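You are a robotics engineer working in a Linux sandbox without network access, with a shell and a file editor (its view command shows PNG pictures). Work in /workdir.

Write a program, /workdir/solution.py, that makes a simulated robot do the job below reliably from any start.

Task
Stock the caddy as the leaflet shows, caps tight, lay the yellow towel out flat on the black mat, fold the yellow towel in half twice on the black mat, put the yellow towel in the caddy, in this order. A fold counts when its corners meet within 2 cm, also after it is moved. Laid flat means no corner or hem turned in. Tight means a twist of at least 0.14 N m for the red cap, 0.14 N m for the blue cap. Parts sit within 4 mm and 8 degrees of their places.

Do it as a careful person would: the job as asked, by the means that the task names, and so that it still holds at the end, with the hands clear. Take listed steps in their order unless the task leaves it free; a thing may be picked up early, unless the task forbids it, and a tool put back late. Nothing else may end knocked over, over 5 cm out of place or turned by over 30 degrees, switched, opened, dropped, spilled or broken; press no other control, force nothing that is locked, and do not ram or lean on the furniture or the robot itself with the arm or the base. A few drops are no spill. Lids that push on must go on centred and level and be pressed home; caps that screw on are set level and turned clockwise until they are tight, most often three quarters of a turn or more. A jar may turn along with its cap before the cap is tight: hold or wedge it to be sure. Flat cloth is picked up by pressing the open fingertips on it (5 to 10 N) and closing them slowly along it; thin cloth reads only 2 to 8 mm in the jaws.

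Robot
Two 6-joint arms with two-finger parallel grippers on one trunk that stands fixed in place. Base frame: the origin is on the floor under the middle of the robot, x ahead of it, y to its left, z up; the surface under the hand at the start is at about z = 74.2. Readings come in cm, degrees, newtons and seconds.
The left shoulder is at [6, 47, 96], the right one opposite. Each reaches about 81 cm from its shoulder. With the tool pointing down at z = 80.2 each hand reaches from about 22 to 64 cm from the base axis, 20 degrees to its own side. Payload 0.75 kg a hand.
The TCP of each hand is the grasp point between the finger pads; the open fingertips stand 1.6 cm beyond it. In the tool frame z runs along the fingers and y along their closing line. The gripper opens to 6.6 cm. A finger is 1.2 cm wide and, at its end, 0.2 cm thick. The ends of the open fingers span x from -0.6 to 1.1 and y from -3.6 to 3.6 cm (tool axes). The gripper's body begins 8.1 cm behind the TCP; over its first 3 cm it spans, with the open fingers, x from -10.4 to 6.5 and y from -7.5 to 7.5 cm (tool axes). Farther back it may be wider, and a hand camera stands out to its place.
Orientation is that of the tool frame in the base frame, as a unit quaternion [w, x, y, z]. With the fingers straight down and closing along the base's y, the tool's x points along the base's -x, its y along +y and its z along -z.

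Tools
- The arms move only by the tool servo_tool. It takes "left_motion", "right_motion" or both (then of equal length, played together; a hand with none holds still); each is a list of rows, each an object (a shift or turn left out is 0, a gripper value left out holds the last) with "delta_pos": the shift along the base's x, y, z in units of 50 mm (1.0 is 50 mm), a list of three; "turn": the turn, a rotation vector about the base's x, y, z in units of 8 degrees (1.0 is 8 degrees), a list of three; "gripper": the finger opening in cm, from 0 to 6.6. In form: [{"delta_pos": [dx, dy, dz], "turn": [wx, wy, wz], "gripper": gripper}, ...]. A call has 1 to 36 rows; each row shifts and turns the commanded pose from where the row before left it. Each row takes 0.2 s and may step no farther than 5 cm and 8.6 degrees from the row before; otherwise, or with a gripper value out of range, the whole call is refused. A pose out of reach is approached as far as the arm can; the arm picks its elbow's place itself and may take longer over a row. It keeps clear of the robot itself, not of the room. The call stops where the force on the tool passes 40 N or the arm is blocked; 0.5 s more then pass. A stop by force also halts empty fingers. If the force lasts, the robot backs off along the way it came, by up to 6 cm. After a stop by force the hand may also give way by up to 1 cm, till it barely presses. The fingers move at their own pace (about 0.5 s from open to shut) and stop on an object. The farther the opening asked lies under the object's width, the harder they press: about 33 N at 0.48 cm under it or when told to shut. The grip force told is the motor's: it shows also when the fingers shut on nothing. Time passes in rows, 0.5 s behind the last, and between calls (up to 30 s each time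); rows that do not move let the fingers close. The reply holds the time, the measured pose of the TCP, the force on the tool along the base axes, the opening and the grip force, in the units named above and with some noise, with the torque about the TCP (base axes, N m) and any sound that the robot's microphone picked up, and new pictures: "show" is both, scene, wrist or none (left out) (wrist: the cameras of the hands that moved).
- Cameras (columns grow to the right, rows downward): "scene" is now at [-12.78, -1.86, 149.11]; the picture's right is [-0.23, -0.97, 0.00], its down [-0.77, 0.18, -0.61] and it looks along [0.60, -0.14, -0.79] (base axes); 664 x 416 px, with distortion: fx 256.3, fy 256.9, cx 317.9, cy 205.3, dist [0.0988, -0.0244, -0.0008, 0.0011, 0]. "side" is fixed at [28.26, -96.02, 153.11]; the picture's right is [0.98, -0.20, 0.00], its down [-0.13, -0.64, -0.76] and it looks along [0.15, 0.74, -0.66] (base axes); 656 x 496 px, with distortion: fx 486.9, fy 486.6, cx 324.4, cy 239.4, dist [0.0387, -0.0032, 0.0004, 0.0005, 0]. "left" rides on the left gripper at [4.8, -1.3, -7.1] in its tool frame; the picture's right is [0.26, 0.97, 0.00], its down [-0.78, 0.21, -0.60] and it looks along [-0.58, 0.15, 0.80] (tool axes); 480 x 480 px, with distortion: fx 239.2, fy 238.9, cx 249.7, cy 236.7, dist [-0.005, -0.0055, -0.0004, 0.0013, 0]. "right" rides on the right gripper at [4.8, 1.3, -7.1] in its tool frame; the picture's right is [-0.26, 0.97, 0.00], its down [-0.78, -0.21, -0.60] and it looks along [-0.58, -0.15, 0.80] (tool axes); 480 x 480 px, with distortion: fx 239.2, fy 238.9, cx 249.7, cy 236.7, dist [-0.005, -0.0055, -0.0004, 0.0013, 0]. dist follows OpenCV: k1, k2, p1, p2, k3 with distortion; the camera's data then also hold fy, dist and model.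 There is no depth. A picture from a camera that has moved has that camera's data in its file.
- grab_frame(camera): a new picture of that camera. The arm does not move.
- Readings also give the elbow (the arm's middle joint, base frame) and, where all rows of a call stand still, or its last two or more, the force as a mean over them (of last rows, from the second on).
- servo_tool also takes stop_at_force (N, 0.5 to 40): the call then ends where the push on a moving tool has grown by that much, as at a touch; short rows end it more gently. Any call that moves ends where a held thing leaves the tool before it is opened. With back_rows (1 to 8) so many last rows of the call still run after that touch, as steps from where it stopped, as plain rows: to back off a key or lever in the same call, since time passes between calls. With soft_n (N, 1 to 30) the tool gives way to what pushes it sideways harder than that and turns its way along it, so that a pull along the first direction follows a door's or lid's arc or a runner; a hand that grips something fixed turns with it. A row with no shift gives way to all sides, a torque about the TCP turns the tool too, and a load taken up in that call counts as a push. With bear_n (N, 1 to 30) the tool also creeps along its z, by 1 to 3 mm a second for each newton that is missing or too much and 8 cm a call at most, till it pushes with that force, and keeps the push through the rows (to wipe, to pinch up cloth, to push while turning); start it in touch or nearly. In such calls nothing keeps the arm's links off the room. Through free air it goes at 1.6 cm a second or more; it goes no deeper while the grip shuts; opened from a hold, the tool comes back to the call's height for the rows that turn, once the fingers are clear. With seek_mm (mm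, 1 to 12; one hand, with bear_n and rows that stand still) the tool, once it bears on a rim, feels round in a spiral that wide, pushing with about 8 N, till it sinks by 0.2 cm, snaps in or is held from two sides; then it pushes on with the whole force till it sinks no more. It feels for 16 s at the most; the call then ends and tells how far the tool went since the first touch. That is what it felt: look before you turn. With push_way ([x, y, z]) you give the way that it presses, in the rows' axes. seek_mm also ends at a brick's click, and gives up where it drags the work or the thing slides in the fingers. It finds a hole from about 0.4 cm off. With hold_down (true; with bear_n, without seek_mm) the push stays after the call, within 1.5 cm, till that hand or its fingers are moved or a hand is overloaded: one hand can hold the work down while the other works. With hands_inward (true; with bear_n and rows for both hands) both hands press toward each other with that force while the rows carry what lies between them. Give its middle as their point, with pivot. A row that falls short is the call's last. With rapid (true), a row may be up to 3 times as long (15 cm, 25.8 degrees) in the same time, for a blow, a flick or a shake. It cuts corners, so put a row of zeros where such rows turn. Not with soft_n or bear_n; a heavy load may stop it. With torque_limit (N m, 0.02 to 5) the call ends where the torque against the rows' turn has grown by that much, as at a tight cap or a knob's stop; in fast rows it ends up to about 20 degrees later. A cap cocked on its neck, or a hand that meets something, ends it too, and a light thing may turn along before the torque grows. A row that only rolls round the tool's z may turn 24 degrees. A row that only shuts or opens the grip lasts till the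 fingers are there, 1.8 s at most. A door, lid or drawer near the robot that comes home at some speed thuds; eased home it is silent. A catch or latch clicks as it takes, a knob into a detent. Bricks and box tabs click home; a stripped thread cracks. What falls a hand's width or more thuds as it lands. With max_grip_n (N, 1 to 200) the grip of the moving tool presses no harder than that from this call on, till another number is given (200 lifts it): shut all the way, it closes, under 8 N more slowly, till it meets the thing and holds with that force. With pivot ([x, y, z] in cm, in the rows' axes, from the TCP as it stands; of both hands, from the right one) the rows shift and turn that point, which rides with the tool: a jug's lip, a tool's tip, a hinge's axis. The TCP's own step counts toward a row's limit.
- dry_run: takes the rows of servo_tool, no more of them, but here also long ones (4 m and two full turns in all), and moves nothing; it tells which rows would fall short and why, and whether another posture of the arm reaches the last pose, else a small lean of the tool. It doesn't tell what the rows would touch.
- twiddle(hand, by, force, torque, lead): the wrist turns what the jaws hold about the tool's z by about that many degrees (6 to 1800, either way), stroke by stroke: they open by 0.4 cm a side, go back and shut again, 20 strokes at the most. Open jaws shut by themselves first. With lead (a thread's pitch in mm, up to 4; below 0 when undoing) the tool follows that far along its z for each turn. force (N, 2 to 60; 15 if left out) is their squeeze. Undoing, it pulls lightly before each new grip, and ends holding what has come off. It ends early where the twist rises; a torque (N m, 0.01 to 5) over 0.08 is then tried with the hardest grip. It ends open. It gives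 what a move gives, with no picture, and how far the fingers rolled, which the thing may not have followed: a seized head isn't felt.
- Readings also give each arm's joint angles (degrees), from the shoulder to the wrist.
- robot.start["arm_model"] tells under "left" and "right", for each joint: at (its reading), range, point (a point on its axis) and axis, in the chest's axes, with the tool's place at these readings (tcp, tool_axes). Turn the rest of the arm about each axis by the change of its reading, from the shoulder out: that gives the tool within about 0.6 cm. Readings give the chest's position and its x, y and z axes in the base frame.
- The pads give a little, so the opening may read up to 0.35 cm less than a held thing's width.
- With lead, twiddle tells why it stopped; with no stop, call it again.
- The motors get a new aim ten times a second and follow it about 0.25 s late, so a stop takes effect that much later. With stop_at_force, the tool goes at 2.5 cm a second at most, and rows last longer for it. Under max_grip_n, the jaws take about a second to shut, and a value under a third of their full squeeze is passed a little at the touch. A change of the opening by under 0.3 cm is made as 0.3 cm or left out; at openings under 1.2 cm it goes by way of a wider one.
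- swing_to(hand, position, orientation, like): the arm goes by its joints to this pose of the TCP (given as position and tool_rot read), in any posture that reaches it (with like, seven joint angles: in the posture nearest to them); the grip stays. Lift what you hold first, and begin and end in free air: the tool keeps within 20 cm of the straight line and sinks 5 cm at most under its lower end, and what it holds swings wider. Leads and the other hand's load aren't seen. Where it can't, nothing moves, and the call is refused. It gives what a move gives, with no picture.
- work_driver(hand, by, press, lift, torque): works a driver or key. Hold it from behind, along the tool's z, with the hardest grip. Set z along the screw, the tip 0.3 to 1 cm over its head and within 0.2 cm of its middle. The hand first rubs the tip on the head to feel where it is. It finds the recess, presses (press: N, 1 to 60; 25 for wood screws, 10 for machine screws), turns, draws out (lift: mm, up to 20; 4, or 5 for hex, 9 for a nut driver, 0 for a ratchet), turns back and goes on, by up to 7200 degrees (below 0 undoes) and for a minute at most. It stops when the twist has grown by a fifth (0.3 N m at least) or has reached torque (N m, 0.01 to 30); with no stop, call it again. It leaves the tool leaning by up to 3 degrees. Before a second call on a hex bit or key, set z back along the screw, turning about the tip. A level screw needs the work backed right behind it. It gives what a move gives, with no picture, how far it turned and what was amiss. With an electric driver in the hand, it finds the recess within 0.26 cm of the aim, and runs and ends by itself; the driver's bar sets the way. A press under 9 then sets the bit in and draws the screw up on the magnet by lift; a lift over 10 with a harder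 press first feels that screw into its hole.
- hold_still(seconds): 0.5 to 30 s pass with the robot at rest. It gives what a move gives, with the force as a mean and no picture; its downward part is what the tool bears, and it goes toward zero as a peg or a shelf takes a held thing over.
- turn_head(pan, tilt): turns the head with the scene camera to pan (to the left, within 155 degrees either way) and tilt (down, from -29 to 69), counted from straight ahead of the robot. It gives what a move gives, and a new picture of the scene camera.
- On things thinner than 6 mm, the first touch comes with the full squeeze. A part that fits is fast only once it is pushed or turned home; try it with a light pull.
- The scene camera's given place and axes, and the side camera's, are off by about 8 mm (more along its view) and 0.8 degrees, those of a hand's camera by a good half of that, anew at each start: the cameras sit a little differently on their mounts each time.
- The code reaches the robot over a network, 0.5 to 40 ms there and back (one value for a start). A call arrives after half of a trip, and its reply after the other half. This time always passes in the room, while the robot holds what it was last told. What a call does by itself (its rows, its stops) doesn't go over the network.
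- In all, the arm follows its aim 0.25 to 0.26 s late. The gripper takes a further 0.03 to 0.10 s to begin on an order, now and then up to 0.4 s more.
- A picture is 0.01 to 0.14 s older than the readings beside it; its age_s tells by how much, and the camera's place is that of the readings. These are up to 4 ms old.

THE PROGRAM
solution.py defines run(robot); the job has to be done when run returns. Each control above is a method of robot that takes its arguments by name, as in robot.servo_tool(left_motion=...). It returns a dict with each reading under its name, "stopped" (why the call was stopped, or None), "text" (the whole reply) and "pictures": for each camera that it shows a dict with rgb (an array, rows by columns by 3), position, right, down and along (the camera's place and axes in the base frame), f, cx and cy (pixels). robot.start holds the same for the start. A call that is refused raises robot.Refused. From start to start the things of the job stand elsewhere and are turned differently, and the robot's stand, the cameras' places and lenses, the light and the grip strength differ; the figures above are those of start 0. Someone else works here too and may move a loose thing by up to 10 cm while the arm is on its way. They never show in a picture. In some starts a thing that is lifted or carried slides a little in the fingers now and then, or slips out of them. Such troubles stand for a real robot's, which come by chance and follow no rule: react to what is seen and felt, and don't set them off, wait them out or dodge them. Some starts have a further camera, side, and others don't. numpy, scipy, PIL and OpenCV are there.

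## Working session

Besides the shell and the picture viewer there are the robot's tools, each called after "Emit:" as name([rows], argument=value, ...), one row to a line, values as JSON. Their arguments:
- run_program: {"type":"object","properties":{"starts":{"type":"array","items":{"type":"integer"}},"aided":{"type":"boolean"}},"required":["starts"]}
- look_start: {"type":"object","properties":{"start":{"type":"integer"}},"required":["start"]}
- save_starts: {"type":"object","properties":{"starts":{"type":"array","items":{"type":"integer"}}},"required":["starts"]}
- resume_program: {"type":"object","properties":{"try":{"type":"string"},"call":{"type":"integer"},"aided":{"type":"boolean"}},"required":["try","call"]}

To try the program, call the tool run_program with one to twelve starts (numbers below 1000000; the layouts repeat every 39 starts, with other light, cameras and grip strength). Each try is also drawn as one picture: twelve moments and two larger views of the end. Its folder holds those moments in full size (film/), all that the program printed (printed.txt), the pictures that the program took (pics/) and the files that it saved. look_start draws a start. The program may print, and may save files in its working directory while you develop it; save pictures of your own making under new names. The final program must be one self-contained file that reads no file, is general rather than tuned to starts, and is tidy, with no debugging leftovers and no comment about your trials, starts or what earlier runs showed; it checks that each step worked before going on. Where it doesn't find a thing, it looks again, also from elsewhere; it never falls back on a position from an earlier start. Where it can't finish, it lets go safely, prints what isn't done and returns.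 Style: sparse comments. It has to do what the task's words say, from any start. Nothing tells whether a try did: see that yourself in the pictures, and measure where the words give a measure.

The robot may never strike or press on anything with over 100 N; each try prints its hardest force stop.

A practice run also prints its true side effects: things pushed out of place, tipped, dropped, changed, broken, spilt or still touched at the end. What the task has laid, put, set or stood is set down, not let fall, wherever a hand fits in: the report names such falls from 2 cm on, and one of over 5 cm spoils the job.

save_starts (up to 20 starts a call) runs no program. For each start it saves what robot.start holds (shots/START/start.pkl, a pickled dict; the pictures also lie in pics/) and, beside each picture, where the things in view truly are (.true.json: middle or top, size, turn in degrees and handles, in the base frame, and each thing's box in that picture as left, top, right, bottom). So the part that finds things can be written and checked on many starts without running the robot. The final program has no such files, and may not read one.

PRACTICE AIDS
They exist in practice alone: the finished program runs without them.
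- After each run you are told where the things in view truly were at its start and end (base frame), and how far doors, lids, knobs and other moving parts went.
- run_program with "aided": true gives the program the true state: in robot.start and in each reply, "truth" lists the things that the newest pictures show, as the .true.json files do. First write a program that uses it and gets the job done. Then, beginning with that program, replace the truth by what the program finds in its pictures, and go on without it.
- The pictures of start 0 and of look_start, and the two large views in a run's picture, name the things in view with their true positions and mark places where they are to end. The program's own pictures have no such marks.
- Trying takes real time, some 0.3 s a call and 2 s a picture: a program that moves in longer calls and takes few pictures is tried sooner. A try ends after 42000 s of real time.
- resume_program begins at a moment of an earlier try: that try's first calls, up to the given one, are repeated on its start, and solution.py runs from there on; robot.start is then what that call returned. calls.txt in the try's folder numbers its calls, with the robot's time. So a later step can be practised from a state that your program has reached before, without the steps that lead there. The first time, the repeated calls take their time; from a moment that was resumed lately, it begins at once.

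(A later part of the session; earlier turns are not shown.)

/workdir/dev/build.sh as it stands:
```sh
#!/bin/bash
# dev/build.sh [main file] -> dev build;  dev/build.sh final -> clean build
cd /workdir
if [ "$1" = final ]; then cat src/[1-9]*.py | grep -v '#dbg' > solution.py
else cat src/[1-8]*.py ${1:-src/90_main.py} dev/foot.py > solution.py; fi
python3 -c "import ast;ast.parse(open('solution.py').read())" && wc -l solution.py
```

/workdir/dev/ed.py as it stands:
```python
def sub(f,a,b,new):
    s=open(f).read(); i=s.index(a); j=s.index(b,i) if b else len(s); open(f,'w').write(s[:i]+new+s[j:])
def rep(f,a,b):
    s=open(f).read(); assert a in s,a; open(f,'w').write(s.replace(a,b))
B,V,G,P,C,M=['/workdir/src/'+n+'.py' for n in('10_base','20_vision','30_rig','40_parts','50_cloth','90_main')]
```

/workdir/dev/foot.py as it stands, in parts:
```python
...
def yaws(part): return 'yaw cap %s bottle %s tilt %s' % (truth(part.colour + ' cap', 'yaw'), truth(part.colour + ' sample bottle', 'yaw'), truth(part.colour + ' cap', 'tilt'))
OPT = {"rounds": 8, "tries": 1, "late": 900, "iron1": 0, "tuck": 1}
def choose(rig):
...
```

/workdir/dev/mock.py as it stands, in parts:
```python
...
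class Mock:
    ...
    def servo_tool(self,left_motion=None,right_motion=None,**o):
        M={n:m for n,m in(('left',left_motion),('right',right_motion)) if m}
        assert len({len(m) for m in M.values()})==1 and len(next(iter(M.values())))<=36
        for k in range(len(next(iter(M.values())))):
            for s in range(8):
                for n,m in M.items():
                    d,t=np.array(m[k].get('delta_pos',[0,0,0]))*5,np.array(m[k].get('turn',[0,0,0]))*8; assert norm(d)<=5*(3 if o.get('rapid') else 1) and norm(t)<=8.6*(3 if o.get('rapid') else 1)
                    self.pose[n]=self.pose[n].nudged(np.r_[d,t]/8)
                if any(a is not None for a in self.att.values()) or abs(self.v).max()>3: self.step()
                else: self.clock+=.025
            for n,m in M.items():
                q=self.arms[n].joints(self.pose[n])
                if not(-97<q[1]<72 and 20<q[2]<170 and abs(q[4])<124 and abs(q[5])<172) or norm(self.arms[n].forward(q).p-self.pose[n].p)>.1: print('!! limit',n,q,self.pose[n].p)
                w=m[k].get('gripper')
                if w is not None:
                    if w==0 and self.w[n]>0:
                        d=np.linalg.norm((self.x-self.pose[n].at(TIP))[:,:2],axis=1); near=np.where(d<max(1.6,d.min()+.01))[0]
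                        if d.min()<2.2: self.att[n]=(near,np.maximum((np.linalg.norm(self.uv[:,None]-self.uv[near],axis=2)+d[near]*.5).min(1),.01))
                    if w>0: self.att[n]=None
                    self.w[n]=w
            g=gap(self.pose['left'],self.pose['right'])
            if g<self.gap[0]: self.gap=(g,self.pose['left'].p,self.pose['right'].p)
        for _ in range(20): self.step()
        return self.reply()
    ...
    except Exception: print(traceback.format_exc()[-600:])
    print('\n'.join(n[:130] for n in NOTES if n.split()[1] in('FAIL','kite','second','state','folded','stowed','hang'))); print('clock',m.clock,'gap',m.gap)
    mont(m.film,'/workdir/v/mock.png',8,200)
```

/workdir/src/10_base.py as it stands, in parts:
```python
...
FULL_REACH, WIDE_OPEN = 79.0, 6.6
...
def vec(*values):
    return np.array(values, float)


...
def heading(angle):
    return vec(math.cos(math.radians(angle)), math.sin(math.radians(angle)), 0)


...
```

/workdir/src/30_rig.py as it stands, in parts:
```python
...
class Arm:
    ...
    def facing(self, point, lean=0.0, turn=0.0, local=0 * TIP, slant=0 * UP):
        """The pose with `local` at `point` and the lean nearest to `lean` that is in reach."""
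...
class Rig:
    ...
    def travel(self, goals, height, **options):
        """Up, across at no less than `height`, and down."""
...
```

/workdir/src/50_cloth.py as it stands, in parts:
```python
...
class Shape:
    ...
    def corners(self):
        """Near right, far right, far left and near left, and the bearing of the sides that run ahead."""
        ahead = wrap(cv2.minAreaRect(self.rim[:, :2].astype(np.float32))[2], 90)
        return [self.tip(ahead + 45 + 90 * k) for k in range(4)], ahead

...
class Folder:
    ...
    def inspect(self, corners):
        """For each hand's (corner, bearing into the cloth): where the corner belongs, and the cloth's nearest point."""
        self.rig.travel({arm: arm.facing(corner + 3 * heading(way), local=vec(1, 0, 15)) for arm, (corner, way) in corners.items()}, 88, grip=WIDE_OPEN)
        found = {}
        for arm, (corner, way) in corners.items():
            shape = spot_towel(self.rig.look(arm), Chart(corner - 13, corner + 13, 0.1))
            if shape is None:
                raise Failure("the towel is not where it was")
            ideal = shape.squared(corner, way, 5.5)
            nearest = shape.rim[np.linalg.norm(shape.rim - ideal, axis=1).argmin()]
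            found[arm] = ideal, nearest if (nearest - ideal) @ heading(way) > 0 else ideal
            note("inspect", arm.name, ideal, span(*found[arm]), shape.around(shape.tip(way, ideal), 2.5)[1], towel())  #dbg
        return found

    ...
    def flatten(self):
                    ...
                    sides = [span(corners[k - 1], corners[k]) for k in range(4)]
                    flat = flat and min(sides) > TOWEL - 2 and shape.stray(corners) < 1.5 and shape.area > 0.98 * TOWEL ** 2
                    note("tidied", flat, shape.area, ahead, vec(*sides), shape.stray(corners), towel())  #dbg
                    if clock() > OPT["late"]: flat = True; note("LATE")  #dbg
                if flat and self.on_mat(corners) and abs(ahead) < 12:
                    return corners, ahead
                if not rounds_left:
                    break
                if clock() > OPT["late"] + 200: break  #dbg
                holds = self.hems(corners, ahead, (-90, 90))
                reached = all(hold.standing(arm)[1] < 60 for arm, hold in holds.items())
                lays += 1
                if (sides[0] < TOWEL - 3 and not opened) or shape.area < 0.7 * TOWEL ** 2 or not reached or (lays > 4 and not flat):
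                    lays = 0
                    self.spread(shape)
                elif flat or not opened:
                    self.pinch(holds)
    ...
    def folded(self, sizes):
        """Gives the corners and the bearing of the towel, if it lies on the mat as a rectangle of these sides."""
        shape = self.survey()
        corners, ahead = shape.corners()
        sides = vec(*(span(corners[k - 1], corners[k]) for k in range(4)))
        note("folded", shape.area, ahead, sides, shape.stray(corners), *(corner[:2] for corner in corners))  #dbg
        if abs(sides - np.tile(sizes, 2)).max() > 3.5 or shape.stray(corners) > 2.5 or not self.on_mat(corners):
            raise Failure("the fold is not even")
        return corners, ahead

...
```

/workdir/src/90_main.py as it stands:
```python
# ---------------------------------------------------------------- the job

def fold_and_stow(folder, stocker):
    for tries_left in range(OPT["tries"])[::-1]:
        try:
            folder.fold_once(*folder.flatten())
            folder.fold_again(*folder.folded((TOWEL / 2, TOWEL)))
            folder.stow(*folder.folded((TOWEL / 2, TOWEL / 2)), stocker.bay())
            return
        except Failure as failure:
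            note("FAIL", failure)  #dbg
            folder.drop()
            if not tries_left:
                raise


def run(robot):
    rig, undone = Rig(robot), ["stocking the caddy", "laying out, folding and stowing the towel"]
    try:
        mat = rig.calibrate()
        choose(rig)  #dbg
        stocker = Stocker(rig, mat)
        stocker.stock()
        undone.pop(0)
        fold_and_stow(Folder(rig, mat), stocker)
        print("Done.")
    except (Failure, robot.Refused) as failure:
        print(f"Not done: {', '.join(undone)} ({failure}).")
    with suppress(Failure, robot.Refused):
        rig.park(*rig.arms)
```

```bash
cd /workdir && sed -i 's/"late": 900/"late": 800/' dev/foot.py && sed -i 's/OPT\["late"\] + 200/OPT["late"] + 150/' src/50_cloth.py && sed -i "s/in('FAIL','kite','second','state','folded','stowed','hang')/in('FAIL','state','tidied','inspect','end','crimp','folded','stowed','RESYNC')/" dev/mock.py && dev/build.sh && (timeout 550 python3 dev/mock.py 44.5 -23 1 iron1=1 tuck=1 > /tmp/m1.txt 2>&1 & timeout 550 python3 dev/mock.py 49.5 -18 2 iron1=1 tuck=0 > /tmp/m2.txt 2>&1; wait; cat /tmp/m1.txt; echo; cat /tmp/m2.txt)
```

```text
1648 solution.py
Traceback (most recent call last):
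  File "/workdir/dev/mock.py", line 95, in <module>
    try: fold_and_stow(f,St())
         ~~~~~~~~~~~~~^^^^^^^^
  File "<string>", line 6, in fold_and_stow
  File "/workdir/src/50_cloth.py", line 497, in flatten
    raise Failure("the towel doesn't come to lie flat")
Failure: the towel doesn't come to lie flat

1 state 537.88 -37.18 [20.59 21.98 24.96 21.92] [139.73 113.42 112.25 111.08] 2.82 False 1.00
93 state 1073.00 4.04 [32.08 32.31 32.33 32.33] [104.07 104.65 104.07 103.48] 0.44 False 120.80
95 inspect left [65.71 16.46 74.40] 0.07 95.71 open None top 74.4 own [[68.0,-15.5,74.4],[36.1,-17.6,74.4],[33.8,14.1,74.4],[65.7,
96 inspect right [68.02 -15.53 74.40] 0.07 96.26 open None top 74.4 own [[68.0,-15.5,74.4],[36.1,-17.6,74.4],[33.8,14.1,74.4],[65.
98 inspect left [33.81 14.18 74.40] 0.05 92.22 open None top 74.4 own [[68.0,-15.5,74.4],[36.1,-17.6,74.4],[33.8,14.1,74.4],[65.7,
99 inspect right [36.06 -17.61 74.40] 0.07 97.36 open None top 74.4 own [[68.0,-15.5,74.4],[36.1,-17.6,74.4],[33.8,14.1,74.4],[65.
101 tidied True 1073.00 4.04 [32.08 32.31 32.33 32.33] 0.44 open None top 74.4 own [[68.0,-15.5,74.4],[36.1,-17.6,74.4],[33.8,14.1
129 state 984.12 0.00 [30.75 31.75 31.75 32.25] [106.41 107.58 102.90 112.84] 2.75 True 162.30
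131 inspect left [58.65 -3.05 74.40] 0.10 96.07 open None top 76.7 own [[58.2,-34.4,74.4],[26.3,-34.0,74.4],[26.2,-3.5,74.4],[58.6
132 inspect right [58.35 -34.30 74.40] 0.10 97.54 open None top 76.7 own [[58.2,-34.4,74.4],[26.3,-34.0,74.4],[26.2,-3.5,74.4],[58
134 inspect left [27.35 -3.15 74.40] 0.11 101.02 open None top 76.7 own [[58.2,-34.4,74.4],[26.3,-34.0,74.4],[26.2,-3.5,74.4],[58.
135 inspect right [28.90 -34.40 74.40] 0.00 93.32 open None top 76.7 own [[58.2,-34.4,74.4],[26.3,-34.0,74.4],[26.2,-3.5,74.4],[58
137 tidied False 984.12 0.00 [30.75 31.75 31.75 32.25] 2.75 open None top 76.7 own [[58.2,-34.4,74.4],[26.3,-34.0,74.4],[26.2,-3.5
166 state 1074.50 -0.53 [32.50 31.75 32.01 32.26] [107.58 112.84 112.25 102.31] 0.70 False 206.10
168 inspect left [65.90 16.00 74.40] 0.16 97.36 open None top 74.4 own [[34.0,-16.0,74.4],[65.7,-15.9,74.4],[65.9,15.8,74.4],[34.1
169 inspect right [65.55 -16.10 74.40] 0.16 98.46 open None top 74.4 own [[34.0,-16.0,74.4],[65.7,-15.9,74.4],[65.9,15.8,74.4],[34
171 inspect left [33.95 16.35 74.40] 0.15 92.96 open None top 74.4 own [[34.0,-16.0,74.4],[65.7,-15.9,74.4],[65.9,15.8,74.4],[34.1
172 inspect right [33.80 -15.95 74.40] 0.16 93.69 open None top 74.4 own [[34.0,-16.0,74.4],[65.7,-15.9,74.4],[65.9,15.8,74.4],[34
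174 tidied True 1074.50 -0.53 [32.50 31.75 32.01 32.26] 0.70 open None top 74.4 own [[34.0,-16.0,74.4],[65.7,-15.9,74.4],[65.9,15.
202 state 988.50 0.00 [30.75 32.00 31.50 32.50] [105.82 108.16 103.48 107.58] 2.88 True 247.20
204 inspect left [58.65 -2.95 74.40] 0.10 96.62 open None top 76.7 own [[26.4,-34.0,74.4],[58.3,-34.3,74.4],[58.6,-2.9,74.4],[26.2
205 inspect right [58.40 -34.25 74.40] 0.10 92.96 open None top 76.7 own [[26.4,-34.0,74.4],[58.3,-34.3,74.4],[58.6,-2.9,74.4],[26
207 inspect left [27.20 -3.05 74.40] 0.21 98.09 open None top 76.7 own [[26.4,-34.0,74.4],[58.3,-34.3,74.4],[58.6,-2.9,74.4],[26.2
208 inspect right [28.85 -34.40 74.40] 0.00 92.22 open None top 76.7 own [[26.4,-34.0,74.4],[58.3,-34.3,74.4],[58.6,-2.9,74.4],[26
210 tidied False 988.50 0.00 [30.75 32.00 31.50 32.50] 2.88 open None top 76.7 own [[26.4,-34.0,74.4],[58.3,-34.3,74.4],[58.6,-2.9
239 state 1073.56 -0.53 [32.50 32.00 31.75 32.26] [106.41 111.67 111.67 102.31] 0.62 False 291.00
241 inspect left [65.90 16.00 74.40] 0.16 99.37 open None top 74.4 own [[65.8,-15.8,74.4],[34.0,-16.0,74.4],[34.1,16.4,74.4],[66.0
242 inspect right [65.60 -16.05 74.40] 0.16 94.42 open None top 74.4 own [[65.8,-15.8,74.4],[34.0,-16.0,74.4],[34.1,16.4,74.4],[66
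244 inspect left [33.95 16.35 74.40] 0.16 92.41 open None top 74.4 own [[65.8,-15.8,74.4],[34.0,-16.0,74.4],[34.1,16.4,74.4],[66.0
245 inspect right [33.80 -15.95 74.40] 0.16 95.16 open None top 74.4 own [[65.8,-15.8,74.4],[34.0,-16.0,74.4],[34.1,16.4,74.4],[66
247 tidied True 1073.56 -0.53 [32.50 32.00 31.75 32.26] 0.62 open None top 74.4 own [[65.8,-15.8,74.4],[34.0,-16.0,74.4],[34.1,16.
275 state 988.12 0.00 [30.75 31.75 31.75 32.50] [105.82 108.75 103.48 106.41] 2.88 True 332.10
277 inspect left [58.65 -2.95 74.40] 0.10 96.44 open None top 76.7 own [[58.3,-34.3,74.4],[26.4,-34.0,74.4],[26.2,-3.4,74.4],[58.6
278 inspect right [58.35 -34.30 74.40] 0.10 98.27 open None top 76.7 own [[58.3,-34.3,74.4],[26.4,-34.0,74.4],[26.2,-3.4,74.4],[58
280 inspect left [27.20 -3.05 74.40] 0.21 96.99 open None top 76.7 own [[58.3,-34.3,74.4],[26.4,-34.0,74.4],[26.2,-3.4,74.4],[58.6
281 inspect right [28.85 -34.40 74.40] 0.00 92.04 open None top 76.7 own [[58.3,-34.3,74.4],[26.4,-34.0,74.4],[26.2,-3.4,74.4],[58
283 tidied False 988.12 0.00 [30.75 31.75 31.75 32.50] 2.88 open None top 76.7 own [[58.3,-34.3,74.4],[26.4,-34.0,74.4],[26.2,-3.4
373 state 1071.94 -0.50 [32.50 32.50 31.25 32.51] [105.24 105.24 111.08 101.73] 0.75 False 456.20
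375 inspect left [65.90 15.95 74.40] 0.11 99.37 open None top 74.4 own [[65.9,-15.8,74.4],[33.8,-16.1,74.4],[34.2,16.2,74.4],[65.9
376 inspect right [65.60 -16.00 74.40] 0.21 96.81 open None top 74.4 own [[65.9,-15.8,74.4],[33.8,-16.1,74.4],[34.2,16.2,74.4],[65
378 inspect left [34.05 16.20 74.40] 0.07 93.69 open None top 74.4 own [[65.9,-15.8,74.4],[33.8,-16.1,74.4],[34.2,16.2,74.4],[65.9
379 inspect right [33.70 -16.00 74.40] 0.16 96.99 open None top 74.4 own [[65.9,-15.8,74.4],[33.8,-16.1,74.4],[34.2,16.2,74.4],[65
381 tidied True 1071.94 -0.50 [32.50 32.50 31.25 32.51] 0.75 open None top 74.4 own [[65.9,-15.8,74.4],[33.8,-16.1,74.4],[34.2,16.
409 state 984.69 0.00 [30.75 32.00 31.75 32.25] [97.05 109.33 101.73 113.42] 2.94 True 497.30
411 inspect left [58.65 -3.05 74.40] 0.10 99.19 open None top 76.7 own [[58.2,-34.4,74.4],[26.4,-34.0,74.4],[26.2,-3.5,74.4],[58.6
412 inspect right [58.35 -34.30 74.40] 0.10 93.69 open None top 76.7 own [[58.2,-34.4,74.4],[26.4,-34.0,74.4],[26.2,-3.5,74.4],[58
414 inspect left [27.35 -3.15 74.40] 0.21 101.21 open None top 76.7 own [[58.2,-34.4,74.4],[26.4,-34.0,74.4],[26.2,-3.5,74.4],[58.
415 inspect right [28.90 -34.40 74.40] 0.00 90.94 open None top 76.7 own [[58.2,-34.4,74.4],[26.4,-34.0,74.4],[26.2,-3.5,74.4],[58
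417 tidied False 984.69 0.00 [30.75 32.00 31.75 32.25] 2.94 open None top 76.7 own [[58.2,-34.4,74.4],[26.4,-34.0,74.4],[26.2,-3.5
417 FAIL the towel doesn't come to lie flat
clock 509.09999999981085 gap (np.float64(1.3291916775354806), array([36.78, 13.37, 96.  ]), array([ 36.56, -13.41,  96.  ]))

Traceback (most recent call last):
  File "/workdir/dev/mock.py", line 95, in <module>
    try: fold_and_stow(f,St())
         ~~~~~~~~~~~~~^^^^^^^^
  File "<string>", line 6, in fold_and_stow
  File "/workdir/src/50_cloth.py", line 497, in flatten
    raise Failure("the towel doesn't come to lie flat")
Failure: the towel doesn't come to lie flat

1 state 555.56 30.96 [26.52 21.36 22.85 19.31] [107.58 114.01 111.08 147.33] 5.56 False 1.00
93 state 973.00 -1.38 [29.01 30.48 31.55 32.77] [112.25 110.50 111.67 107.58] 2.71 False 117.40
95 inspect left [68.32 14.92 74.40] 0.17 98.27 open None top 76.7 own [[66.8,-17.2,74.4],[68.4,14.7,74.4],[36.4,15.5,74.4],[39.8,-
96 inspect right [67.53 -16.67 74.40] 0.62 97.72 open None top 76.7 own [[66.8,-17.2,74.4],[68.4,14.7,74.4],[36.4,15.5,74.4],[39.8
98 inspect left [36.38 15.53 74.40] 0.08 98.09 open None top 76.7 own [[66.8,-17.2,74.4],[68.4,14.7,74.4],[36.4,15.5,74.4],[39.8,-
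99 inspect right [35.86 -12.07 74.40] 0.15 123.39 open None top 76.7 own [[66.8,-17.2,74.4],[68.4,14.7,74.4],[36.4,15.5,74.4],[39.
101 tidied False 973.00 -1.38 [29.01 30.48 31.55 32.77] 2.71 open None top 76.7 own [[66.8,-17.2,74.4],[68.4,14.7,74.4],[36.4,15.5
130 state 985.75 4.18 [25.58 32.31 32.53 32.60] [125.70 111.08 107.58 105.24] 1.49 False 160.00
223 state 1078.38 0.00 [32.25 32.50 31.50 32.76] [105.24 106.41 105.82 105.24] 0.65 False 275.90
225 inspect left [68.65 15.15 74.40] 0.10 97.17 open None top 74.4 own [[36.3,-16.6,74.4],[36.5,15.4,74.4],[68.7,15.0,74.4],[68.4,
226 inspect right [68.45 -16.65 74.40] 0.00 94.06 open None top 74.4 own [[36.3,-16.6,74.4],[36.5,15.4,74.4],[68.7,15.0,74.4],[68.
228 inspect left [36.40 15.30 74.40] 0.10 93.87 open None top 74.4 own [[36.3,-16.6,74.4],[36.5,15.4,74.4],[68.7,15.0,74.4],[68.4,
229 inspect right [36.15 -16.55 74.40] 0.10 98.09 open None top 74.4 own [[36.3,-16.6,74.4],[36.5,15.4,74.4],[68.7,15.0,74.4],[68.
231 tidied True 1078.38 0.00 [32.25 32.50 31.50 32.76] 0.65 open None top 74.4 own [[36.3,-16.6,74.4],[36.5,15.4,74.4],[68.7,15.0,
259 state 987.12 0.00 [30.50 32.00 31.50 32.75] [98.22 115.76 107.58 101.73] 3.14 True 317.20
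287 state 1052.00 -4.00 [31.76 29.13 32.10 32.35] [131.55 107.58 107.58 108.16] 1.63 True 348.20
289 inspect left [62.68 0.21 74.40] 0.08 96.81 open None top 76.7 own [[31.7,-29.3,74.4],[30.6,2.3,74.4],[62.7,0.1,74.4],[60.1,-32
290 inspect right [60.27 -31.98 74.40] 0.08 94.79 open None top 76.7 own [[31.7,-29.3,74.4],[30.6,2.3,74.4],[62.7,0.1,74.4],[60.1,
292 inspect left [30.93 2.49 74.40] 0.19 97.72 open None top 76.7 own [[31.7,-29.3,74.4],[30.6,2.3,74.4],[62.7,0.1,74.4],[60.1,-32
293 inspect right [29.82 -29.51 74.40] 1.88 98.27 open None top 76.7 own [[31.7,-29.3,74.4],[30.6,2.3,74.4],[62.7,0.1,74.4],[60.1,
305 inspect right [24.71 -35.93 74.40] 2.81 106.52 open None top 79.3 own [[36.3,-23.6,74.4],[20.9,-21.7,74.4],[51.5,-17.2,74.4],[
317 inspect right [26.51 -37.35 74.40] 1.48 129.99 open None top 79.0 own [[28.9,-30.2,74.4],[29.8,-26.4,76.5],[24.4,-41.8,76.4],[
319 tidied False 155.25 29.90 [5.30 13.81 13.12 17.54] 3.75 open None top 79.0 own [[28.9,-30.2,74.4],[29.8,-26.4,76.5],[24.4,-41.
410 state 1075.19 0.00 [32.25 32.50 31.75 32.50] [104.07 108.16 108.75 105.82] 0.55 False 504.00
412 inspect left [68.35 15.95 74.40] 0.20 95.52 open None top 74.4 own [[68.6,15.7,74.4],[68.7,-15.7,74.4],[36.6,-16.1,74.4],[36.5
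413 inspect right [68.50 -16.00 74.40] 0.25 97.91 open None top 74.4 own [[68.6,15.7,74.4],[68.7,-15.7,74.4],[36.6,-16.1,74.4],[36
415 inspect left [36.35 16.15 74.40] 0.10 97.17 open None top 74.4 own [[68.6,15.7,74.4],[68.7,-15.7,74.4],[36.6,-16.1,74.4],[36.5
416 inspect right [36.45 -16.10 74.40] 0.14 97.91 open None top 74.4 own [[68.6,15.7,74.4],[68.7,-15.7,74.4],[36.6,-16.1,74.4],[36
418 tidied True 1075.19 0.00 [32.25 32.50 31.75 32.50] 0.55 open None top 74.4 own [[68.6,15.7,74.4],[68.7,-15.7,74.4],[36.6,-16.1
446 state 1044.69 0.49 [30.75 32.75 31.25 32.76] [103.48 108.16 106.41 108.75] 2.05 True 545.50
448 inspect left [62.10 2.10 74.40] 0.07 100.47 open None top 76.5 own [[62.1,2.1,74.4],[62.0,-29.2,74.4],[29.9,-29.1,74.4],[29.8,
449 inspect right [62.14 -29.15 74.40] 0.15 96.44 open None top 76.5 own [[62.1,2.1,74.4],[62.0,-29.2,74.4],[29.9,-29.1,74.4],[29.
451 inspect left [30.70 1.95 74.40] 0.15 94.97 open None top 76.5 own [[62.1,2.1,74.4],[62.0,-29.2,74.4],[29.9,-29.1,74.4],[29.8,1
452 inspect right [31.20 -29.50 74.40] 0.15 98.82 open None top 76.5 own [[62.1,2.1,74.4],[62.0,-29.2,74.4],[29.9,-29.1,74.4],[29.
454 tidied False 1044.69 0.49 [30.75 32.75 31.25 32.76] 2.05 open None top 76.5 own [[62.1,2.1,74.4],[62.0,-29.2,74.4],[29.9,-29.1
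482 state 1075.31 0.00 [32.50 32.75 31.75 32.00] [105.24 102.31 101.73 111.67] 0.67 False 588.20
484 inspect left [68.35 16.00 74.40] 0.10 97.54 open None top 74.4 own [[36.6,16.3,74.4],[36.4,-16.0,74.4],[68.5,-15.7,74.4],[68.5
485 inspect right [68.30 -15.95 74.40] 0.20 99.37 open None top 74.4 own [[36.6,16.3,74.4],[36.4,-16.0,74.4],[68.5,-15.7,74.4],[68
487 inspect left [36.45 16.20 74.40] 0.10 94.06 open None top 74.4 own [[36.6,16.3,74.4],[36.4,-16.0,74.4],[68.5,-15.7,74.4],[68.5
488 inspect right [36.35 -16.00 74.40] 0.14 101.02 open None top 74.4 own [[36.6,16.3,74.4],[36.4,-16.0,74.4],[68.5,-15.7,74.4],[6
490 tidied True 1075.31 0.00 [32.50 32.75 31.75 32.00] 0.67 open None top 74.4 own [[36.6,16.3,74.4],[36.4,-16.0,74.4],[68.5,-15.7
490 FAIL the towel doesn't come to lie flat
clock 598.7999999997293 gap (np.float64(0.031290734678987665), array([39.01, 12.61, 89.4 ]), array([ 39.85, -10.7 ,  89.4 ]))
```

```bash
cd /workdir && python3 - <<'EOF'
exec(open('/workdir/dev/ed.py').read())
rep(C,'''        self.rig.travel({arm: arm.facing(corner + 3 * heading(way), local=vec(1, 0, 15)) for arm, (corner, way) in corners.items()}, 88, grip=WIDE_OPEN)
''','''        self.rig.travel({arm: arm.facing(corner + 3 * heading(way), 0, 30 * arm.side, vec(1, 0, 15))
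                         for arm, (corner, way) in corners.items()}, 88, grip=WIDE_OPEN)
''')
EOF
dev/build.sh && (timeout 550 python3 dev/mock.py 44.5 -23 1 iron1=0 tuck=1 late=140 > /tmp/m1.txt 2>&1 & timeout 550 python3 dev/mock.py 49.5 -18 1 iron1=0 tuck=0 late=140 > /tmp/m2.txt 2>&1; wait; grep -v inspect /tmp/m1.txt; echo; grep -v inspect /tmp/m2.txt)
```

```text
1649 solution.py
1 state 537.88 -37.18 [20.59 21.98 24.96 21.92] [139.73 113.42 112.25 111.08] 2.82 False 1.00
93 state 1073.00 4.04 [32.08 32.31 32.33 32.33] [104.07 104.65 104.07 103.48] 0.44 False 120.80
101 tidied True 1073.00 4.04 [32.08 32.31 32.33 32.33] 0.44 open None top 74.4 own [[68.0,-15.5,74.4],[36.1,-17.6,74.4],[33.8,14.1
129 state 984.50 0.00 [30.75 31.75 31.75 32.25] [106.41 107.58 102.90 112.84] 2.75 True 162.30
137 tidied False 984.50 0.00 [30.75 31.75 31.75 32.25] 2.75 open None top 76.7 own [[58.2,-34.3,74.4],[26.4,-34.0,74.4],[26.2,-3.5
170 folded 504.75 5.86 [16.10 32.43 13.01 33.33] 1.47 [33.25 -20.25] [65.25 -15.00] [64.75 -2.00] [31.50 -4.25]
202 end [49.98 -19.28 74.40] [1.52 1.86 0.00] [-1.86 1.52 0.00] 10.89
225 crimp 0.25 [0.48 0.14 0.62]
232 folded 290.25 4.57 [15.65 14.33 16.00 17.89] 1.93 [36.75 -21.50] [51.00 -20.00] [51.00 -4.00] [33.25 -6.25]
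255 stowed 223.38 [1.44 -1.49 0.00] 11.50
clock 304.59999999999684 gap (np.float64(2.0927138765175632), array([31.82,  1.38, 93.67]), array([59.94,  1.26, 93.34]))

Traceback (most recent call last):
  File "/workdir/dev/mock.py", line 95, in <module>
    try: fold_and_stow(f,St())
         ~~~~~~~~~~~~~^^^^^^^^
  File "<string>", line 7, in fold_and_stow
  File "/workdir/src/50_cloth.py", line 507, in folded
    raise Failure("the fold is not even")
Failure: the fold is not even

1 state 537.88 -37.18 [20.59 21.98 24.96 21.92] [139.73 113.42 112.25 111.08] 2.82 False 1.00
91 state 541.38 -44.61 [0.50 45.79 2.57 45.53] [90.62 112.25 115.18 80.10] 19.23 False 115.00
183 state 1073.88 2.86 [32.30 32.06 32.04 32.30] [102.90 109.33 106.41 108.75] 0.52 False 229.60
191 tidied True 1073.88 2.86 [32.30 32.06 32.04 32.30] 0.52 open None top 74.4 own [[70.0,-15.7,74.4],[68.4,16.1,74.4],[36.6,14.6,
219 state 991.38 0.50 [30.75 32.25 31.25 32.51] [102.31 114.01 109.91 104.07] 3.01 True 270.90
247 state 1048.31 -2.75 [31.50 30.37 31.85 32.60] [101.14 106.41 106.99 106.41] 1.52 True 301.90
255 tidied False 1048.31 -2.75 [31.50 30.37 31.85 32.60] 1.52 open None top 76.7 own [[60.2,-31.7,74.4],[62.7,0.1,74.4],[30.5,2.4,
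288 folded 537.06 4.51 [13.81 34.82 14.50 33.88] 2.83 [30.00 -14.75] [64.75 -12.50] [65.00 2.00] [31.25 -1.00]
288 FAIL the fold is not even
clock 351.3999999999543 gap (np.float64(1.2254122580017595), array([31.68,  2.12, 93.67]), array([60.98,  3.8 , 93.18]))
```

```bash
cd /workdir && sed -i 's/if d.min()<2.2: self.att/if d.min()<2.2 and self.pose[n].at(TIP)[2]<76.5: self.att/' dev/mock.py && (timeout 550 python3 dev/mock.py 44.5 -23 1 iron1=1 tuck=0 late=140 > /tmp/m1.txt 2>&1 & timeout 550 python3 dev/mock.py 49.5 -8 3 iron1=1 tuck=1 late=140 > /tmp/m2.txt 2>&1; wait; grep -v inspect /tmp/m1.txt; echo; grep -v inspect /tmp/m2.txt)
```

```text
Traceback (most recent call last):
  File "/workdir/dev/mock.py", line 95, in <module>
    try: fold_and_stow(f,St())
         ~~~~~~~~~~~~~^^^^^^^^
  File "<string>", line 7, in fold_and_stow
  File "/workdir/src/50_cloth.py", line 507, in folded
    raise Failure("the fold is not even")
Failure: the fold is not even

1 state 537.88 -37.18 [20.59 21.98 24.96 21.92] [139.73 113.42 112.25 111.08] 2.82 False 1.00
93 state 1073.00 4.04 [32.08 32.31 32.33 32.33] [104.07 104.65 104.07 103.48] 0.44 False 120.80
101 tidied True 1073.00 4.04 [32.08 32.31 32.33 32.33] 0.44 open None top 74.4 own [[68.0,-15.5,74.4],[36.1,-17.6,74.4],[33.8,14.1
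129 state 984.50 0.00 [30.75 31.75 31.75 32.25] [106.41 107.58 102.90 112.84] 2.75 True 162.30
137 tidied False 984.50 0.00 [30.75 31.75 31.75 32.25] 2.75 open None top 76.7 own [[58.2,-34.3,74.4],[26.4,-34.0,74.4],[26.2,-3.5
191 folded 504.50 5.91 [15.05 32.88 12.01 33.31] 1.47 [33.00 -19.00] [65.50 -14.00] [65.00 -2.00] [31.75 -4.00]
191 FAIL the fold is not even
clock 235.5000000000364 gap (np.float64(2.0927138765175632), array([31.82,  1.38, 93.67]), array([59.94,  1.26, 93.34]))

1 state 545.75 -23.50 [29.48 15.11 25.77 16.71] [136.81 114.59 121.61 122.19] 4.75 False 1.00
92 state 1073.44 0.48 [32.25 32.50 31.75 32.25] [106.41 107.58 103.48 109.33] 0.65 False 115.70
100 tidied True 1073.44 0.48 [32.25 32.50 31.75 32.25] 0.65 open None top 74.4 own [[68.7,-15.7,74.4],[68.6,15.8,74.4],[36.7,16.1,
128 state 1005.44 0.00 [30.75 32.75 31.25 32.75] [108.75 108.75 109.33 101.14] 2.88 True 156.60
136 tidied False 1005.44 0.00 [30.75 32.75 31.25 32.75] 2.88 open None top 76.7 own [[62.1,-23.6,74.4],[62.1,7.7,74.4],[29.8,7.3,7
190 folded 517.06 0.52 [15.25 31.75 15.38 33.50] 1.40 [30.75 -17.50] [62.50 -17.25] [64.50 -2.00] [31.00 -2.25]
222 end [48.84 -15.45 74.40] [1.68 1.71 0.00] [-1.71 1.68 0.00] 10.95
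245 crimp 0.25 [0.45 0.15 0.63]
252 folded 304.75 0.00 [16.87 15.75 16.59 16.00] 1.99 [36.00 -16.75] [51.75 -16.50] [50.00 0.00] [34.00 0.00]
275 stowed 304.94 [-1.43 0.08 0.00] 13.75
clock 318.99999999998374 gap (np.float64(2.1856747789258293), array([32.2 ,  1.81, 94.81]), array([60.46,  1.07, 94.46]))
```

```bash
cd /workdir && sed -i 's/.max() > 3.5 or shape.stray(corners) > 2.5 or not/.max() > 4.5 or shape.stray(corners) > 3.2 or not/' src/50_cloth.py && dev/build.sh && timeout 550 python3 dev/mock.py 44.5 -23 1 iron1=1 tuck=0 late=140 2>&1 | tail -6
```

```text
1649 solution.py
137 tidied False 984.50 0.00 [30.75 31.75 31.75 32.25] 2.75 open None top 76.7 own [[58.2,-34.3,74.4],[26.4,-34.0,74.4],[26.2,-3.5
191 folded 504.50 5.91 [15.05 32.88 12.01 33.31] 1.47 [33.00 -19.00] [65.50 -14.00] [65.00 -2.00] [31.75 -4.00]
223 end [48.18 -19.13 74.40] [3.01 2.93 0.00] [-3.06 1.38 0.00] 10.00
253 folded 297.75 1.30 [16.01 17.54 15.80 15.78] 1.11 [34.00 -21.25] [51.50 -20.00] [50.25 -4.25] [34.50 -5.25]
276 stowed 303.50 [-0.26 0.19 0.00] 11.25
clock 331.09999999997274 gap (np.float64(2.0927138765175632), array([31.82,  1.38, 93.67]), array([59.94,  1.26, 93.34]))
```

Emit:
run_program(starts=[22,23,24,25,26,27,28,29,30,31,8,9], aided=true)

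```text
start 22: the program ran to its end; ended at 277 s after 220 calls; force stops 1, the hardest at 40 N; side effects: none; picture: runs/038_start22/film.png
truly, at the start (base frame, cm): red sample bottle middle [41.3, 9.7, 78.3], turned 156.0 degrees; blue sample bottle middle [39.6, 19.5, 78.3], turned -61.0 degrees; red cap middle [39.4, 32.5, 74.8], turned -79.0 degrees; blue cap middle [29.4, 9.7, 74.8], turned -121.0 degrees; yellow towel middle [57.7, 20.7, 76.2], its own corners [[52.1, 21.3, 74.1], [51.9, 10.5, 74.1], [54.9, 12.0, 76.1], [60.3, 33.6, 74.1]], 19% lying open; black mat top [44.5, -18.0, 74.2], turned -90.0 degrees; caddy top [38.0, -54.5, 74.4], turned -90.0 degrees
truly, at the end (base frame, cm): red sample bottle middle [53.7, -52.8, 78.7], turned 101.0 degrees; blue sample bottle middle [52.2, -64.4, 78.7], turned -170.0 degrees; red cap middle [53.7, -52.8, 82.5], turned -156.0 degrees; blue cap middle [29.4, 9.7, 74.8], turned -121.0 degrees; yellow towel middle [57.7, 20.7, 76.2], its own corners [[52.1, 21.3, 74.1], [51.9, 10.5, 74.1], [54.9, 12.0, 76.1], [60.3, 33.6, 74.1]], 19% lying open; black mat top [44.5, -18.0, 74.2], turned -90.0 degrees; caddy top [38.6, -56.8, 74.4], turned -97.0 degrees; caddy middle [42.0, -57.2, 75.8], turned -97.0 degrees
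Not done: stocking the caddy, laying out, folding and stowing the towel (the red cap is not in the fingers).

start 23: the program ran to its end; ended at 1091 s after 845 calls; force stops 0; side effects: none; picture: runs/038_start23/film.png
truly, at the start (base frame, cm): red sample bottle middle [42.9, 28.7, 78.3], turned 147.0 degrees; blue sample bottle middle [31.1, 21.5, 78.3], turned -81.0 degrees; red cap middle [33.1, 32.1, 74.8], turned 64.0 degrees; blue cap middle [33.2, 40.8, 74.8], turned 119.0 degrees; yellow towel middle [55.0, 29.2, 76.0], its own corners [[48.7, 30.5, 74.1], [47.2, 20.1, 74.9], [54.8, 19.3, 75.4], [58.1, 43.1, 74.1]], 22% lying open; black mat top [44.5, -8.0, 74.2], turned -90.0 degrees; caddy top [38.0, -44.5, 74.4], turned -90.0 degrees
truly, at the end (base frame, cm): red sample bottle middle [53.2, -38.6, 78.7], turned 46.0 degrees; blue sample bottle middle [53.0, -50.2, 78.7], turned 7.0 degrees; red cap middle [53.2, -38.6, 82.5], turned -35.0 degrees; blue cap middle [53.0, -50.2, 82.5], turned 178.0 degrees; yellow towel middle [38.3, -45.7, 76.0], its own corners [[48.8, -48.2, 77.6], [49.4, -47.8, 78.0], [44.7, -52.2, 76.7], [32.6, -46.9, 74.5]], 21% lying open; black mat top [44.5, -8.0, 74.2], turned -90.0 degrees; caddy top [38.6, -44.1, 74.4], turned -91.0 degrees; caddy middle [42.1, -44.1, 75.8], turned -91.0 degrees
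Done.

start 24: the program ran to its end; ended at 275 s after 218 calls; force stops 0; side effects: none; picture: runs/038_start24/film.png
truly, at the start (base frame, cm): red sample bottle middle [38.5, 32.3, 78.3], turned -18.0 degrees; blue sample bottle middle [37.0, 21.0, 78.3], turned -171.0 degrees; red cap middle [29.4, 24.4, 74.8], turned 111.0 degrees; blue cap middle [44.4, 17.6, 74.8], turned 71.0 degrees; yellow towel middle [55.8, 27.0, 75.9], its own corners [[50.1, 24.7, 74.1], [55.4, 14.7, 74.1], [60.0, 19.6, 76.6], [53.3, 38.3, 74.1]], 20% lying open; black mat top [44.5, -13.0, 74.2], turned -90.0 degrees; caddy top [38.0, -49.5, 74.4], turned -90.0 degrees
truly, at the end (base frame, cm): red sample bottle middle [53.4, -43.6, 78.7], turned 113.0 degrees; blue sample bottle middle [52.9, -55.4, 78.7], turned 67.0 degrees; red cap middle [53.4, -43.6, 82.5], turned -103.0 degrees; blue cap middle [44.4, 17.6, 74.8], turned 71.0 degrees; yellow towel middle [55.8, 27.0, 75.9], its own corners [[50.1, 24.7, 74.1], [55.4, 14.7, 74.1], [60.0, 19.6, 76.6], [53.3, 38.3, 74.1]], 20% lying open; black mat top [44.5, -13.0, 74.2], turned -90.0 degrees; caddy top [38.6, -48.9, 74.4], turned -92.0 degrees; caddy middle [42.1, -49.1, 75.8], turned -92.0 degrees
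Not done: stocking the caddy, laying out, folding and stowing the towel (the red cap doesn't get tight).

start 25: the program ran to its end; ended at 880 s after 704 calls; force stops 0; side effects: none; picture: runs/038_start25/film.png
truly, at the start (base frame, cm): red sample bottle middle [41.9, 18.0, 78.3], turned -86.0 degrees; blue sample bottle middle [32.4, 37.8, 78.3], turned 116.0 degrees; red cap middle [37.8, 26.8, 74.8], turned -93.0 degrees; blue cap middle [29.7, 27.8, 74.8], turned 62.0 degrees; yellow towel middle [53.9, 26.9, 76.1], its own corners [[48.6, 25.5, 74.1], [51.9, 15.4, 74.1], [55.7, 17.9, 75.3], [49.7, 38.5, 74.1]], 19% lying open; black mat top [44.5, -8.0, 74.2], turned -90.0 degrees; caddy top [38.0, -44.5, 74.4], turned -90.0 degrees
truly, at the end (base frame, cm): red sample bottle middle [53.0, -38.8, 78.7], turned 86.0 degrees; blue sample bottle middle [53.2, -50.4, 78.7], turned 45.0 degrees; red cap middle [53.0, -38.8, 82.5], turned 72.0 degrees; blue cap middle [53.2, -50.4, 82.5], turned 19.0 degrees; yellow towel middle [44.2, -14.8, 75.2], its own corners [[50.2, -22.3, 74.4], [48.3, -21.1, 76.4], [47.6, -19.0, 79.6], [49.4, -22.7, 75.3]], 20% lying open; black mat top [44.5, -8.0, 74.2], turned -90.0 degrees; caddy top [38.6, -44.8, 74.4], turned -89.0 degrees; caddy middle [42.1, -44.7, 75.8], turned -89.0 degrees
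Not done: laying out, folding and stowing the towel (the fold is not even).

start 26: the program ran to its end; ended at 163 s after 140 calls; force stops 0; side effects: none; picture: runs/038_start26/film.png
truly, at the start (base frame, cm): red sample bottle middle [45.5, 9.1, 78.3], turned -8.0 degrees; blue sample bottle middle [42.4, 27.7, 78.3], turned -114.0 degrees; red cap middle [41.0, 18.7, 74.8], turned -18.0 degrees; blue cap middle [32.4, 16.0, 74.8], turned -156.0 degrees; yellow towel middle [64.1, 17.5, 76.0], its own corners [[57.9, 17.9, 74.1], [59.8, 6.8, 74.1], [61.4, 10.0, 76.3], [67.3, 31.7, 74.2]], 19% lying open; black mat top [49.5, -18.0, 74.2], turned -90.0 degrees; caddy top [43.0, -54.5, 74.4], turned -90.0 degrees
truly, at the end (base frame, cm): red sample bottle middle [57.4, -48.7, 78.7], turned -85.0 degrees; blue sample bottle middle [40.8, -10.1, 76.6], turned -144.0 degrees; red cap middle [41.0, 18.7, 74.8], turned -18.0 degrees; blue cap middle [32.4, 16.0, 74.8], turned -156.0 degrees; yellow towel middle [64.1, 17.5, 76.0], its own corners [[57.9, 17.9, 74.1], [59.8, 6.8, 74.1], [61.4, 10.0, 76.3], [67.3, 31.7, 74.2]], 19% lying open; black mat top [49.5, -18.0, 74.2], turned -90.0 degrees; caddy top [43.0, -54.5, 74.4], turned -90.0 degrees; caddy middle [46.5, -54.5, 75.8], turned -90.0 degrees
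Not done: stocking the caddy, laying out, folding and stowing the towel (the blue bottle won't stay put).

start 27: the program ran to its end; ended at 281 s after 222 calls; force stops 0; side effects: none; picture: runs/038_start27/film.png
truly, at the start (base frame, cm): red sample bottle middle [41.4, 20.5, 78.3], turned -48.0 degrees; blue sample bottle middle [28.3, 37.1, 78.3], turned -22.0 degrees; red cap middle [39.0, 41.6, 74.8], turned 138.0 degrees; blue cap middle [28.1, 18.9, 74.8], turned 165.0 degrees; yellow towel middle [52.6, 31.1, 76.2], its own corners [[46.6, 30.0, 74.1], [52.2, 20.9, 74.1], [54.8, 21.6, 76.7], [52.8, 44.8, 74.2]], 21% lying open; black mat top [44.5, -8.0, 74.2], turned -90.0 degrees; caddy top [38.0, -44.5, 74.4], turned -90.0 degrees
truly, at the end (base frame, cm): red sample bottle middle [52.7, -38.7, 78.7], turned -173.0 degrees; blue sample bottle middle [52.1, -50.3, 78.7], turned -138.0 degrees; red cap middle [52.7, -38.7, 82.5], turned -2.0 degrees; blue cap middle [28.1, 18.9, 74.8], turned 165.0 degrees; yellow towel middle [52.6, 31.1, 76.2], its own corners [[46.6, 30.0, 74.1], [52.2, 20.9, 74.1], [54.8, 21.6, 76.7], [52.8, 44.8, 74.2]], 21% lying open; black mat top [44.5, -8.0, 74.2], turned -90.0 degrees; caddy top [37.9, -43.9, 74.4], turned -92.0 degrees; caddy middle [41.4, -44.1, 75.8], turned -92.0 degrees
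Not done: stocking the caddy, laying out, folding and stowing the towel (the red cap doesn't get tight).

start 28: the program ran to its end; ended at 689 s after 529 calls; force stops 0; side effects: none; picture: runs/038_start28/film.png
truly, at the start (base frame, cm): red sample bottle middle [47.1, 15.6, 78.3], turned 120.0 degrees; blue sample bottle middle [43.5, 30.0, 78.3], turned -175.0 degrees; red cap middle [36.6, 25.4, 74.8], turned -76.0 degrees; blue cap middle [35.8, 17.6, 74.8], turned -46.0 degrees; yellow towel middle [59.4, 20.0, 75.9], its own corners [[53.5, 20.9, 74.1], [51.6, 10.9, 74.9], [56.7, 11.2, 75.7], [66.1, 32.7, 74.1]], 21% lying open; black mat top [49.5, -18.0, 74.2], turned -90.0 degrees; caddy top [43.0, -54.5, 74.4], turned -90.0 degrees
truly, at the end (base frame, cm): red sample bottle middle [58.0, -48.9, 78.7], turned -137.0 degrees; blue sample bottle middle [58.0, -60.5, 78.7], turned 142.0 degrees; red cap middle [58.0, -48.9, 82.5], turned 25.0 degrees; blue cap middle [58.0, -60.5, 82.5], turned -70.0 degrees; yellow towel middle [42.4, -55.4, 76.1], its own corners [[49.0, -63.3, 75.1], [53.1, -59.6, 74.6], [52.2, -61.6, 77.9], [32.0, -57.2, 74.6]], 24% lying open; black mat top [49.5, -18.0, 74.2], turned -90.0 degrees; caddy top [43.5, -54.8, 74.4], turned -90.0 degrees; caddy middle [47.0, -54.8, 75.8], turned -90.0 degrees
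Done.

start 29: the program ran to its end; ended at 712 s after 552 calls; force stops 0; side effects: none; picture: runs/038_start29/film.png
truly, at the start (base frame, cm): red sample bottle middle [40.6, 25.3, 78.3], turned -116.0 degrees; blue sample bottle middle [45.6, 16.3, 78.3], turned -52.0 degrees; red cap middle [32.1, 23.6, 74.8], turned 5.0 degrees; blue cap middle [48.9, 30.6, 74.8], turned -177.0 degrees; yellow towel middle [61.1, 24.3, 76.0], its own corners [[55.3, 22.7, 74.1], [58.9, 12.2, 74.2], [62.5, 15.3, 76.3], [61.2, 38.6, 74.1]], 21% lying open; black mat top [49.5, -13.0, 74.2], turned -90.0 degrees; caddy top [43.0, -49.5, 74.4], turned -90.0 degrees
truly, at the end (base frame, cm): red sample bottle middle [57.7, -43.6, 78.7], turned -28.0 degrees; blue sample bottle middle [57.7, -55.3, 78.7], turned 113.0 degrees; red cap middle [57.7, -43.6, 82.5], turned 104.0 degrees; blue cap middle [57.7, -55.3, 82.5], turned -32.0 degrees; yellow towel middle [44.0, -52.1, 76.0], its own corners [[49.0, -58.4, 76.4], [49.7, -54.2, 74.5], [49.7, -57.7, 74.7], [49.5, -58.8, 78.8]], 16% lying open; black mat top [49.5, -13.0, 74.2], turned -90.0 degrees; caddy top [43.2, -49.5, 74.4], turned -90.0 degrees; caddy middle [46.7, -49.5, 75.8], turned -90.0 degrees
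Done.

start 30: the program ran to its end; ended at 755 s after 596 calls; force stops 1, the hardest at 40 N; side effects: none; picture: runs/038_start30/film.png
truly, at the start (base frame, cm): red sample bottle middle [32.4, 17.9, 78.3], turned 18.0 degrees; blue sample bottle middle [48.4, 21.6, 78.3], turned -91.0 degrees; red cap middle [47.8, 33.6, 74.8], turned -41.0 degrees; blue cap middle [46.8, 14.6, 74.8], turned -1.0 degrees; yellow towel middle [60.2, 26.8, 76.2], its own corners [[54.6, 24.3, 74.1], [61.6, 16.4, 74.1], [60.1, 19.1, 79.0], [62.0, 41.2, 75.0]], 19% lying open; black mat top [49.5, -13.0, 74.2], turned -90.0 degrees; caddy top [43.0, -49.5, 74.4], turned -90.0 degrees
truly, at the end (base frame, cm): red sample bottle middle [57.7, -43.7, 78.7], turned -169.0 degrees; blue sample bottle middle [57.7, -55.3, 78.7], turned 84.0 degrees; red cap middle [57.7, -43.7, 82.5], turned 102.0 degrees; blue cap middle [57.7, -55.3, 82.5], turned 154.0 degrees; yellow towel middle [43.9, -51.2, 75.8], its own corners [[50.4, -59.8, 75.8], [34.8, -53.7, 74.7], [48.4, -59.4, 76.2], [49.5, -59.4, 76.5]], 19% lying open; black mat top [49.5, -13.0, 74.2], turned -90.0 degrees; caddy top [43.2, -49.5, 74.4], turned -90.0 degrees; caddy middle [46.7, -49.5, 75.8], turned -90.0 degrees
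Done.

start 31: the program ran to its end; ended at 826 s after 639 calls; force stops 0; side effects: none; picture: runs/038_start31/film.png
truly, at the start (base frame, cm): red sample bottle middle [41.9, 7.6, 78.3], turned -70.0 degrees; blue sample bottle middle [33.3, 12.8, 78.3], turned -58.0 degrees; red cap middle [41.4, 20.6, 74.8], turned -128.0 degrees; blue cap middle [32.6, 5.2, 74.8], turned 95.0 degrees; yellow towel middle [56.1, 18.4, 76.0], its own corners [[50.0, 17.5, 74.1], [54.3, 6.8, 74.5], [56.9, 9.0, 74.4], [55.5, 32.1, 75.2]], 22% lying open; black mat top [44.5, -23.0, 74.2], turned -90.0 degrees; caddy top [38.0, -59.5, 74.4], turned -90.0 degrees
truly, at the end (base frame, cm): red sample bottle middle [52.7, -53.7, 78.7], turned 84.0 degrees; blue sample bottle middle [52.7, -65.3, 78.7], turned 89.0 degrees; red cap middle [52.7, -53.7, 82.5], turned 15.0 degrees; blue cap middle [52.7, -65.3, 82.5], turned -103.0 degrees; yellow towel middle [38.2, -60.4, 76.0], its own corners [[44.1, -65.7, 75.8], [46.2, -67.3, 74.7], [46.1, -67.1, 74.6], [43.6, -66.1, 75.1]], 20% lying open; black mat top [44.5, -23.0, 74.2], turned -90.0 degrees; caddy top [38.1, -59.5, 74.4], turned -90.0 degrees; caddy middle [41.6, -59.5, 75.8], turned -90.0 degrees
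Done.

start 8: the program ran to its end; ended at 1056 s after 847 calls; force stops 0; side effects: none; picture: runs/038_start8/film.png
truly, at the start (base frame, cm): red sample bottle middle [36.5, 0.7, 78.4], turned 18.0 degrees; blue sample bottle middle [35.2, 7.9, 78.3], turned 170.0 degrees; red cap middle [38.9, 21.9, 74.8], turned -73.0 degrees; blue cap middle [28.2, 10.4, 74.8], turned 176.0 degrees; yellow towel middle [52.5, 14.6, 76.3], its own corners [[46.6, 14.2, 74.1], [47.8, 3.9, 74.1], [52.8, 5.5, 76.4], [52.8, 26.1, 76.3]], 17% lying open; black mat top [44.5, -23.0, 74.2], turned -90.0 degrees; caddy top [38.0, -59.5, 74.4], turned -90.0 degrees; caddy middle [41.5, -59.5, 75.8], turned -90.0 degrees
truly, at the end (base frame, cm): red sample bottle middle [53.8, -54.2, 78.7], turned -163.0 degrees; blue sample bottle middle [53.4, -65.9, 78.7], turned 10.0 degrees; red cap middle [53.8, -54.2, 82.5], turned 75.0 degrees; blue cap middle [53.4, -65.9, 82.5], turned 17.0 degrees; yellow towel middle [38.8, -60.1, 76.2], its own corners [[36.5, -56.5, 74.5], [43.9, -67.7, 75.7], [42.2, -66.0, 79.2], [41.9, -63.9, 77.2]], 19% lying open; black mat top [44.5, -23.0, 74.2], turned -90.0 degrees; caddy top [39.2, -59.6, 74.4], turned -92.0 degrees; caddy middle [42.7, -59.7, 75.8], turned -92.0 degrees
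Done.

start 9: the program ran to its end; ended at 261 s after 206 calls; force stops 0; side effects: none; picture: runs/038_start9/film.png
truly, at the start (base frame, cm): red sample bottle middle [31.4, 10.2, 78.3], turned -56.0 degrees; blue sample bottle middle [40.1, 16.4, 78.3], turned 40.0 degrees; red cap middle [44.0, 3.6, 74.8], turned 65.0 degrees; blue cap middle [33.0, 25.2, 74.8], turned 99.0 degrees; yellow towel middle [57.4, 14.1, 76.0], its own corners [[52.2, 10.6, 74.1], [59.9, 2.1, 74.1], [60.4, 5.7, 76.0], [53.8, 27.7, 74.1]], 20% lying open; black mat top [44.5, -23.0, 74.2], turned -90.0 degrees; caddy top [38.0, -59.5, 74.4], turned -90.0 degrees
truly, at the end (base frame, cm): red sample bottle middle [53.7, -53.7, 78.7], turned -134.0 degrees; blue sample bottle middle [53.1, -65.4, 78.7], turned -92.0 degrees; red cap middle [53.7, -53.7, 82.5], turned -17.0 degrees; blue cap middle [33.0, 25.2, 74.8], turned 99.0 degrees; yellow towel middle [57.4, 14.1, 76.0], its own corners [[52.2, 10.6, 74.1], [59.9, 2.1, 74.1], [60.4, 5.7, 76.0], [53.8, 27.7, 74.1]], 20% lying open; black mat top [44.5, -23.0, 74.2], turned -90.0 degrees; caddy top [38.9, -58.7, 74.4], turned -93.0 degrees; caddy middle [42.4, -58.9, 75.8], turned -93.0 degrees
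Not done: stocking the caddy, laying out, folding and stowing the towel (the red cap doesn't sit on its bottle).
```

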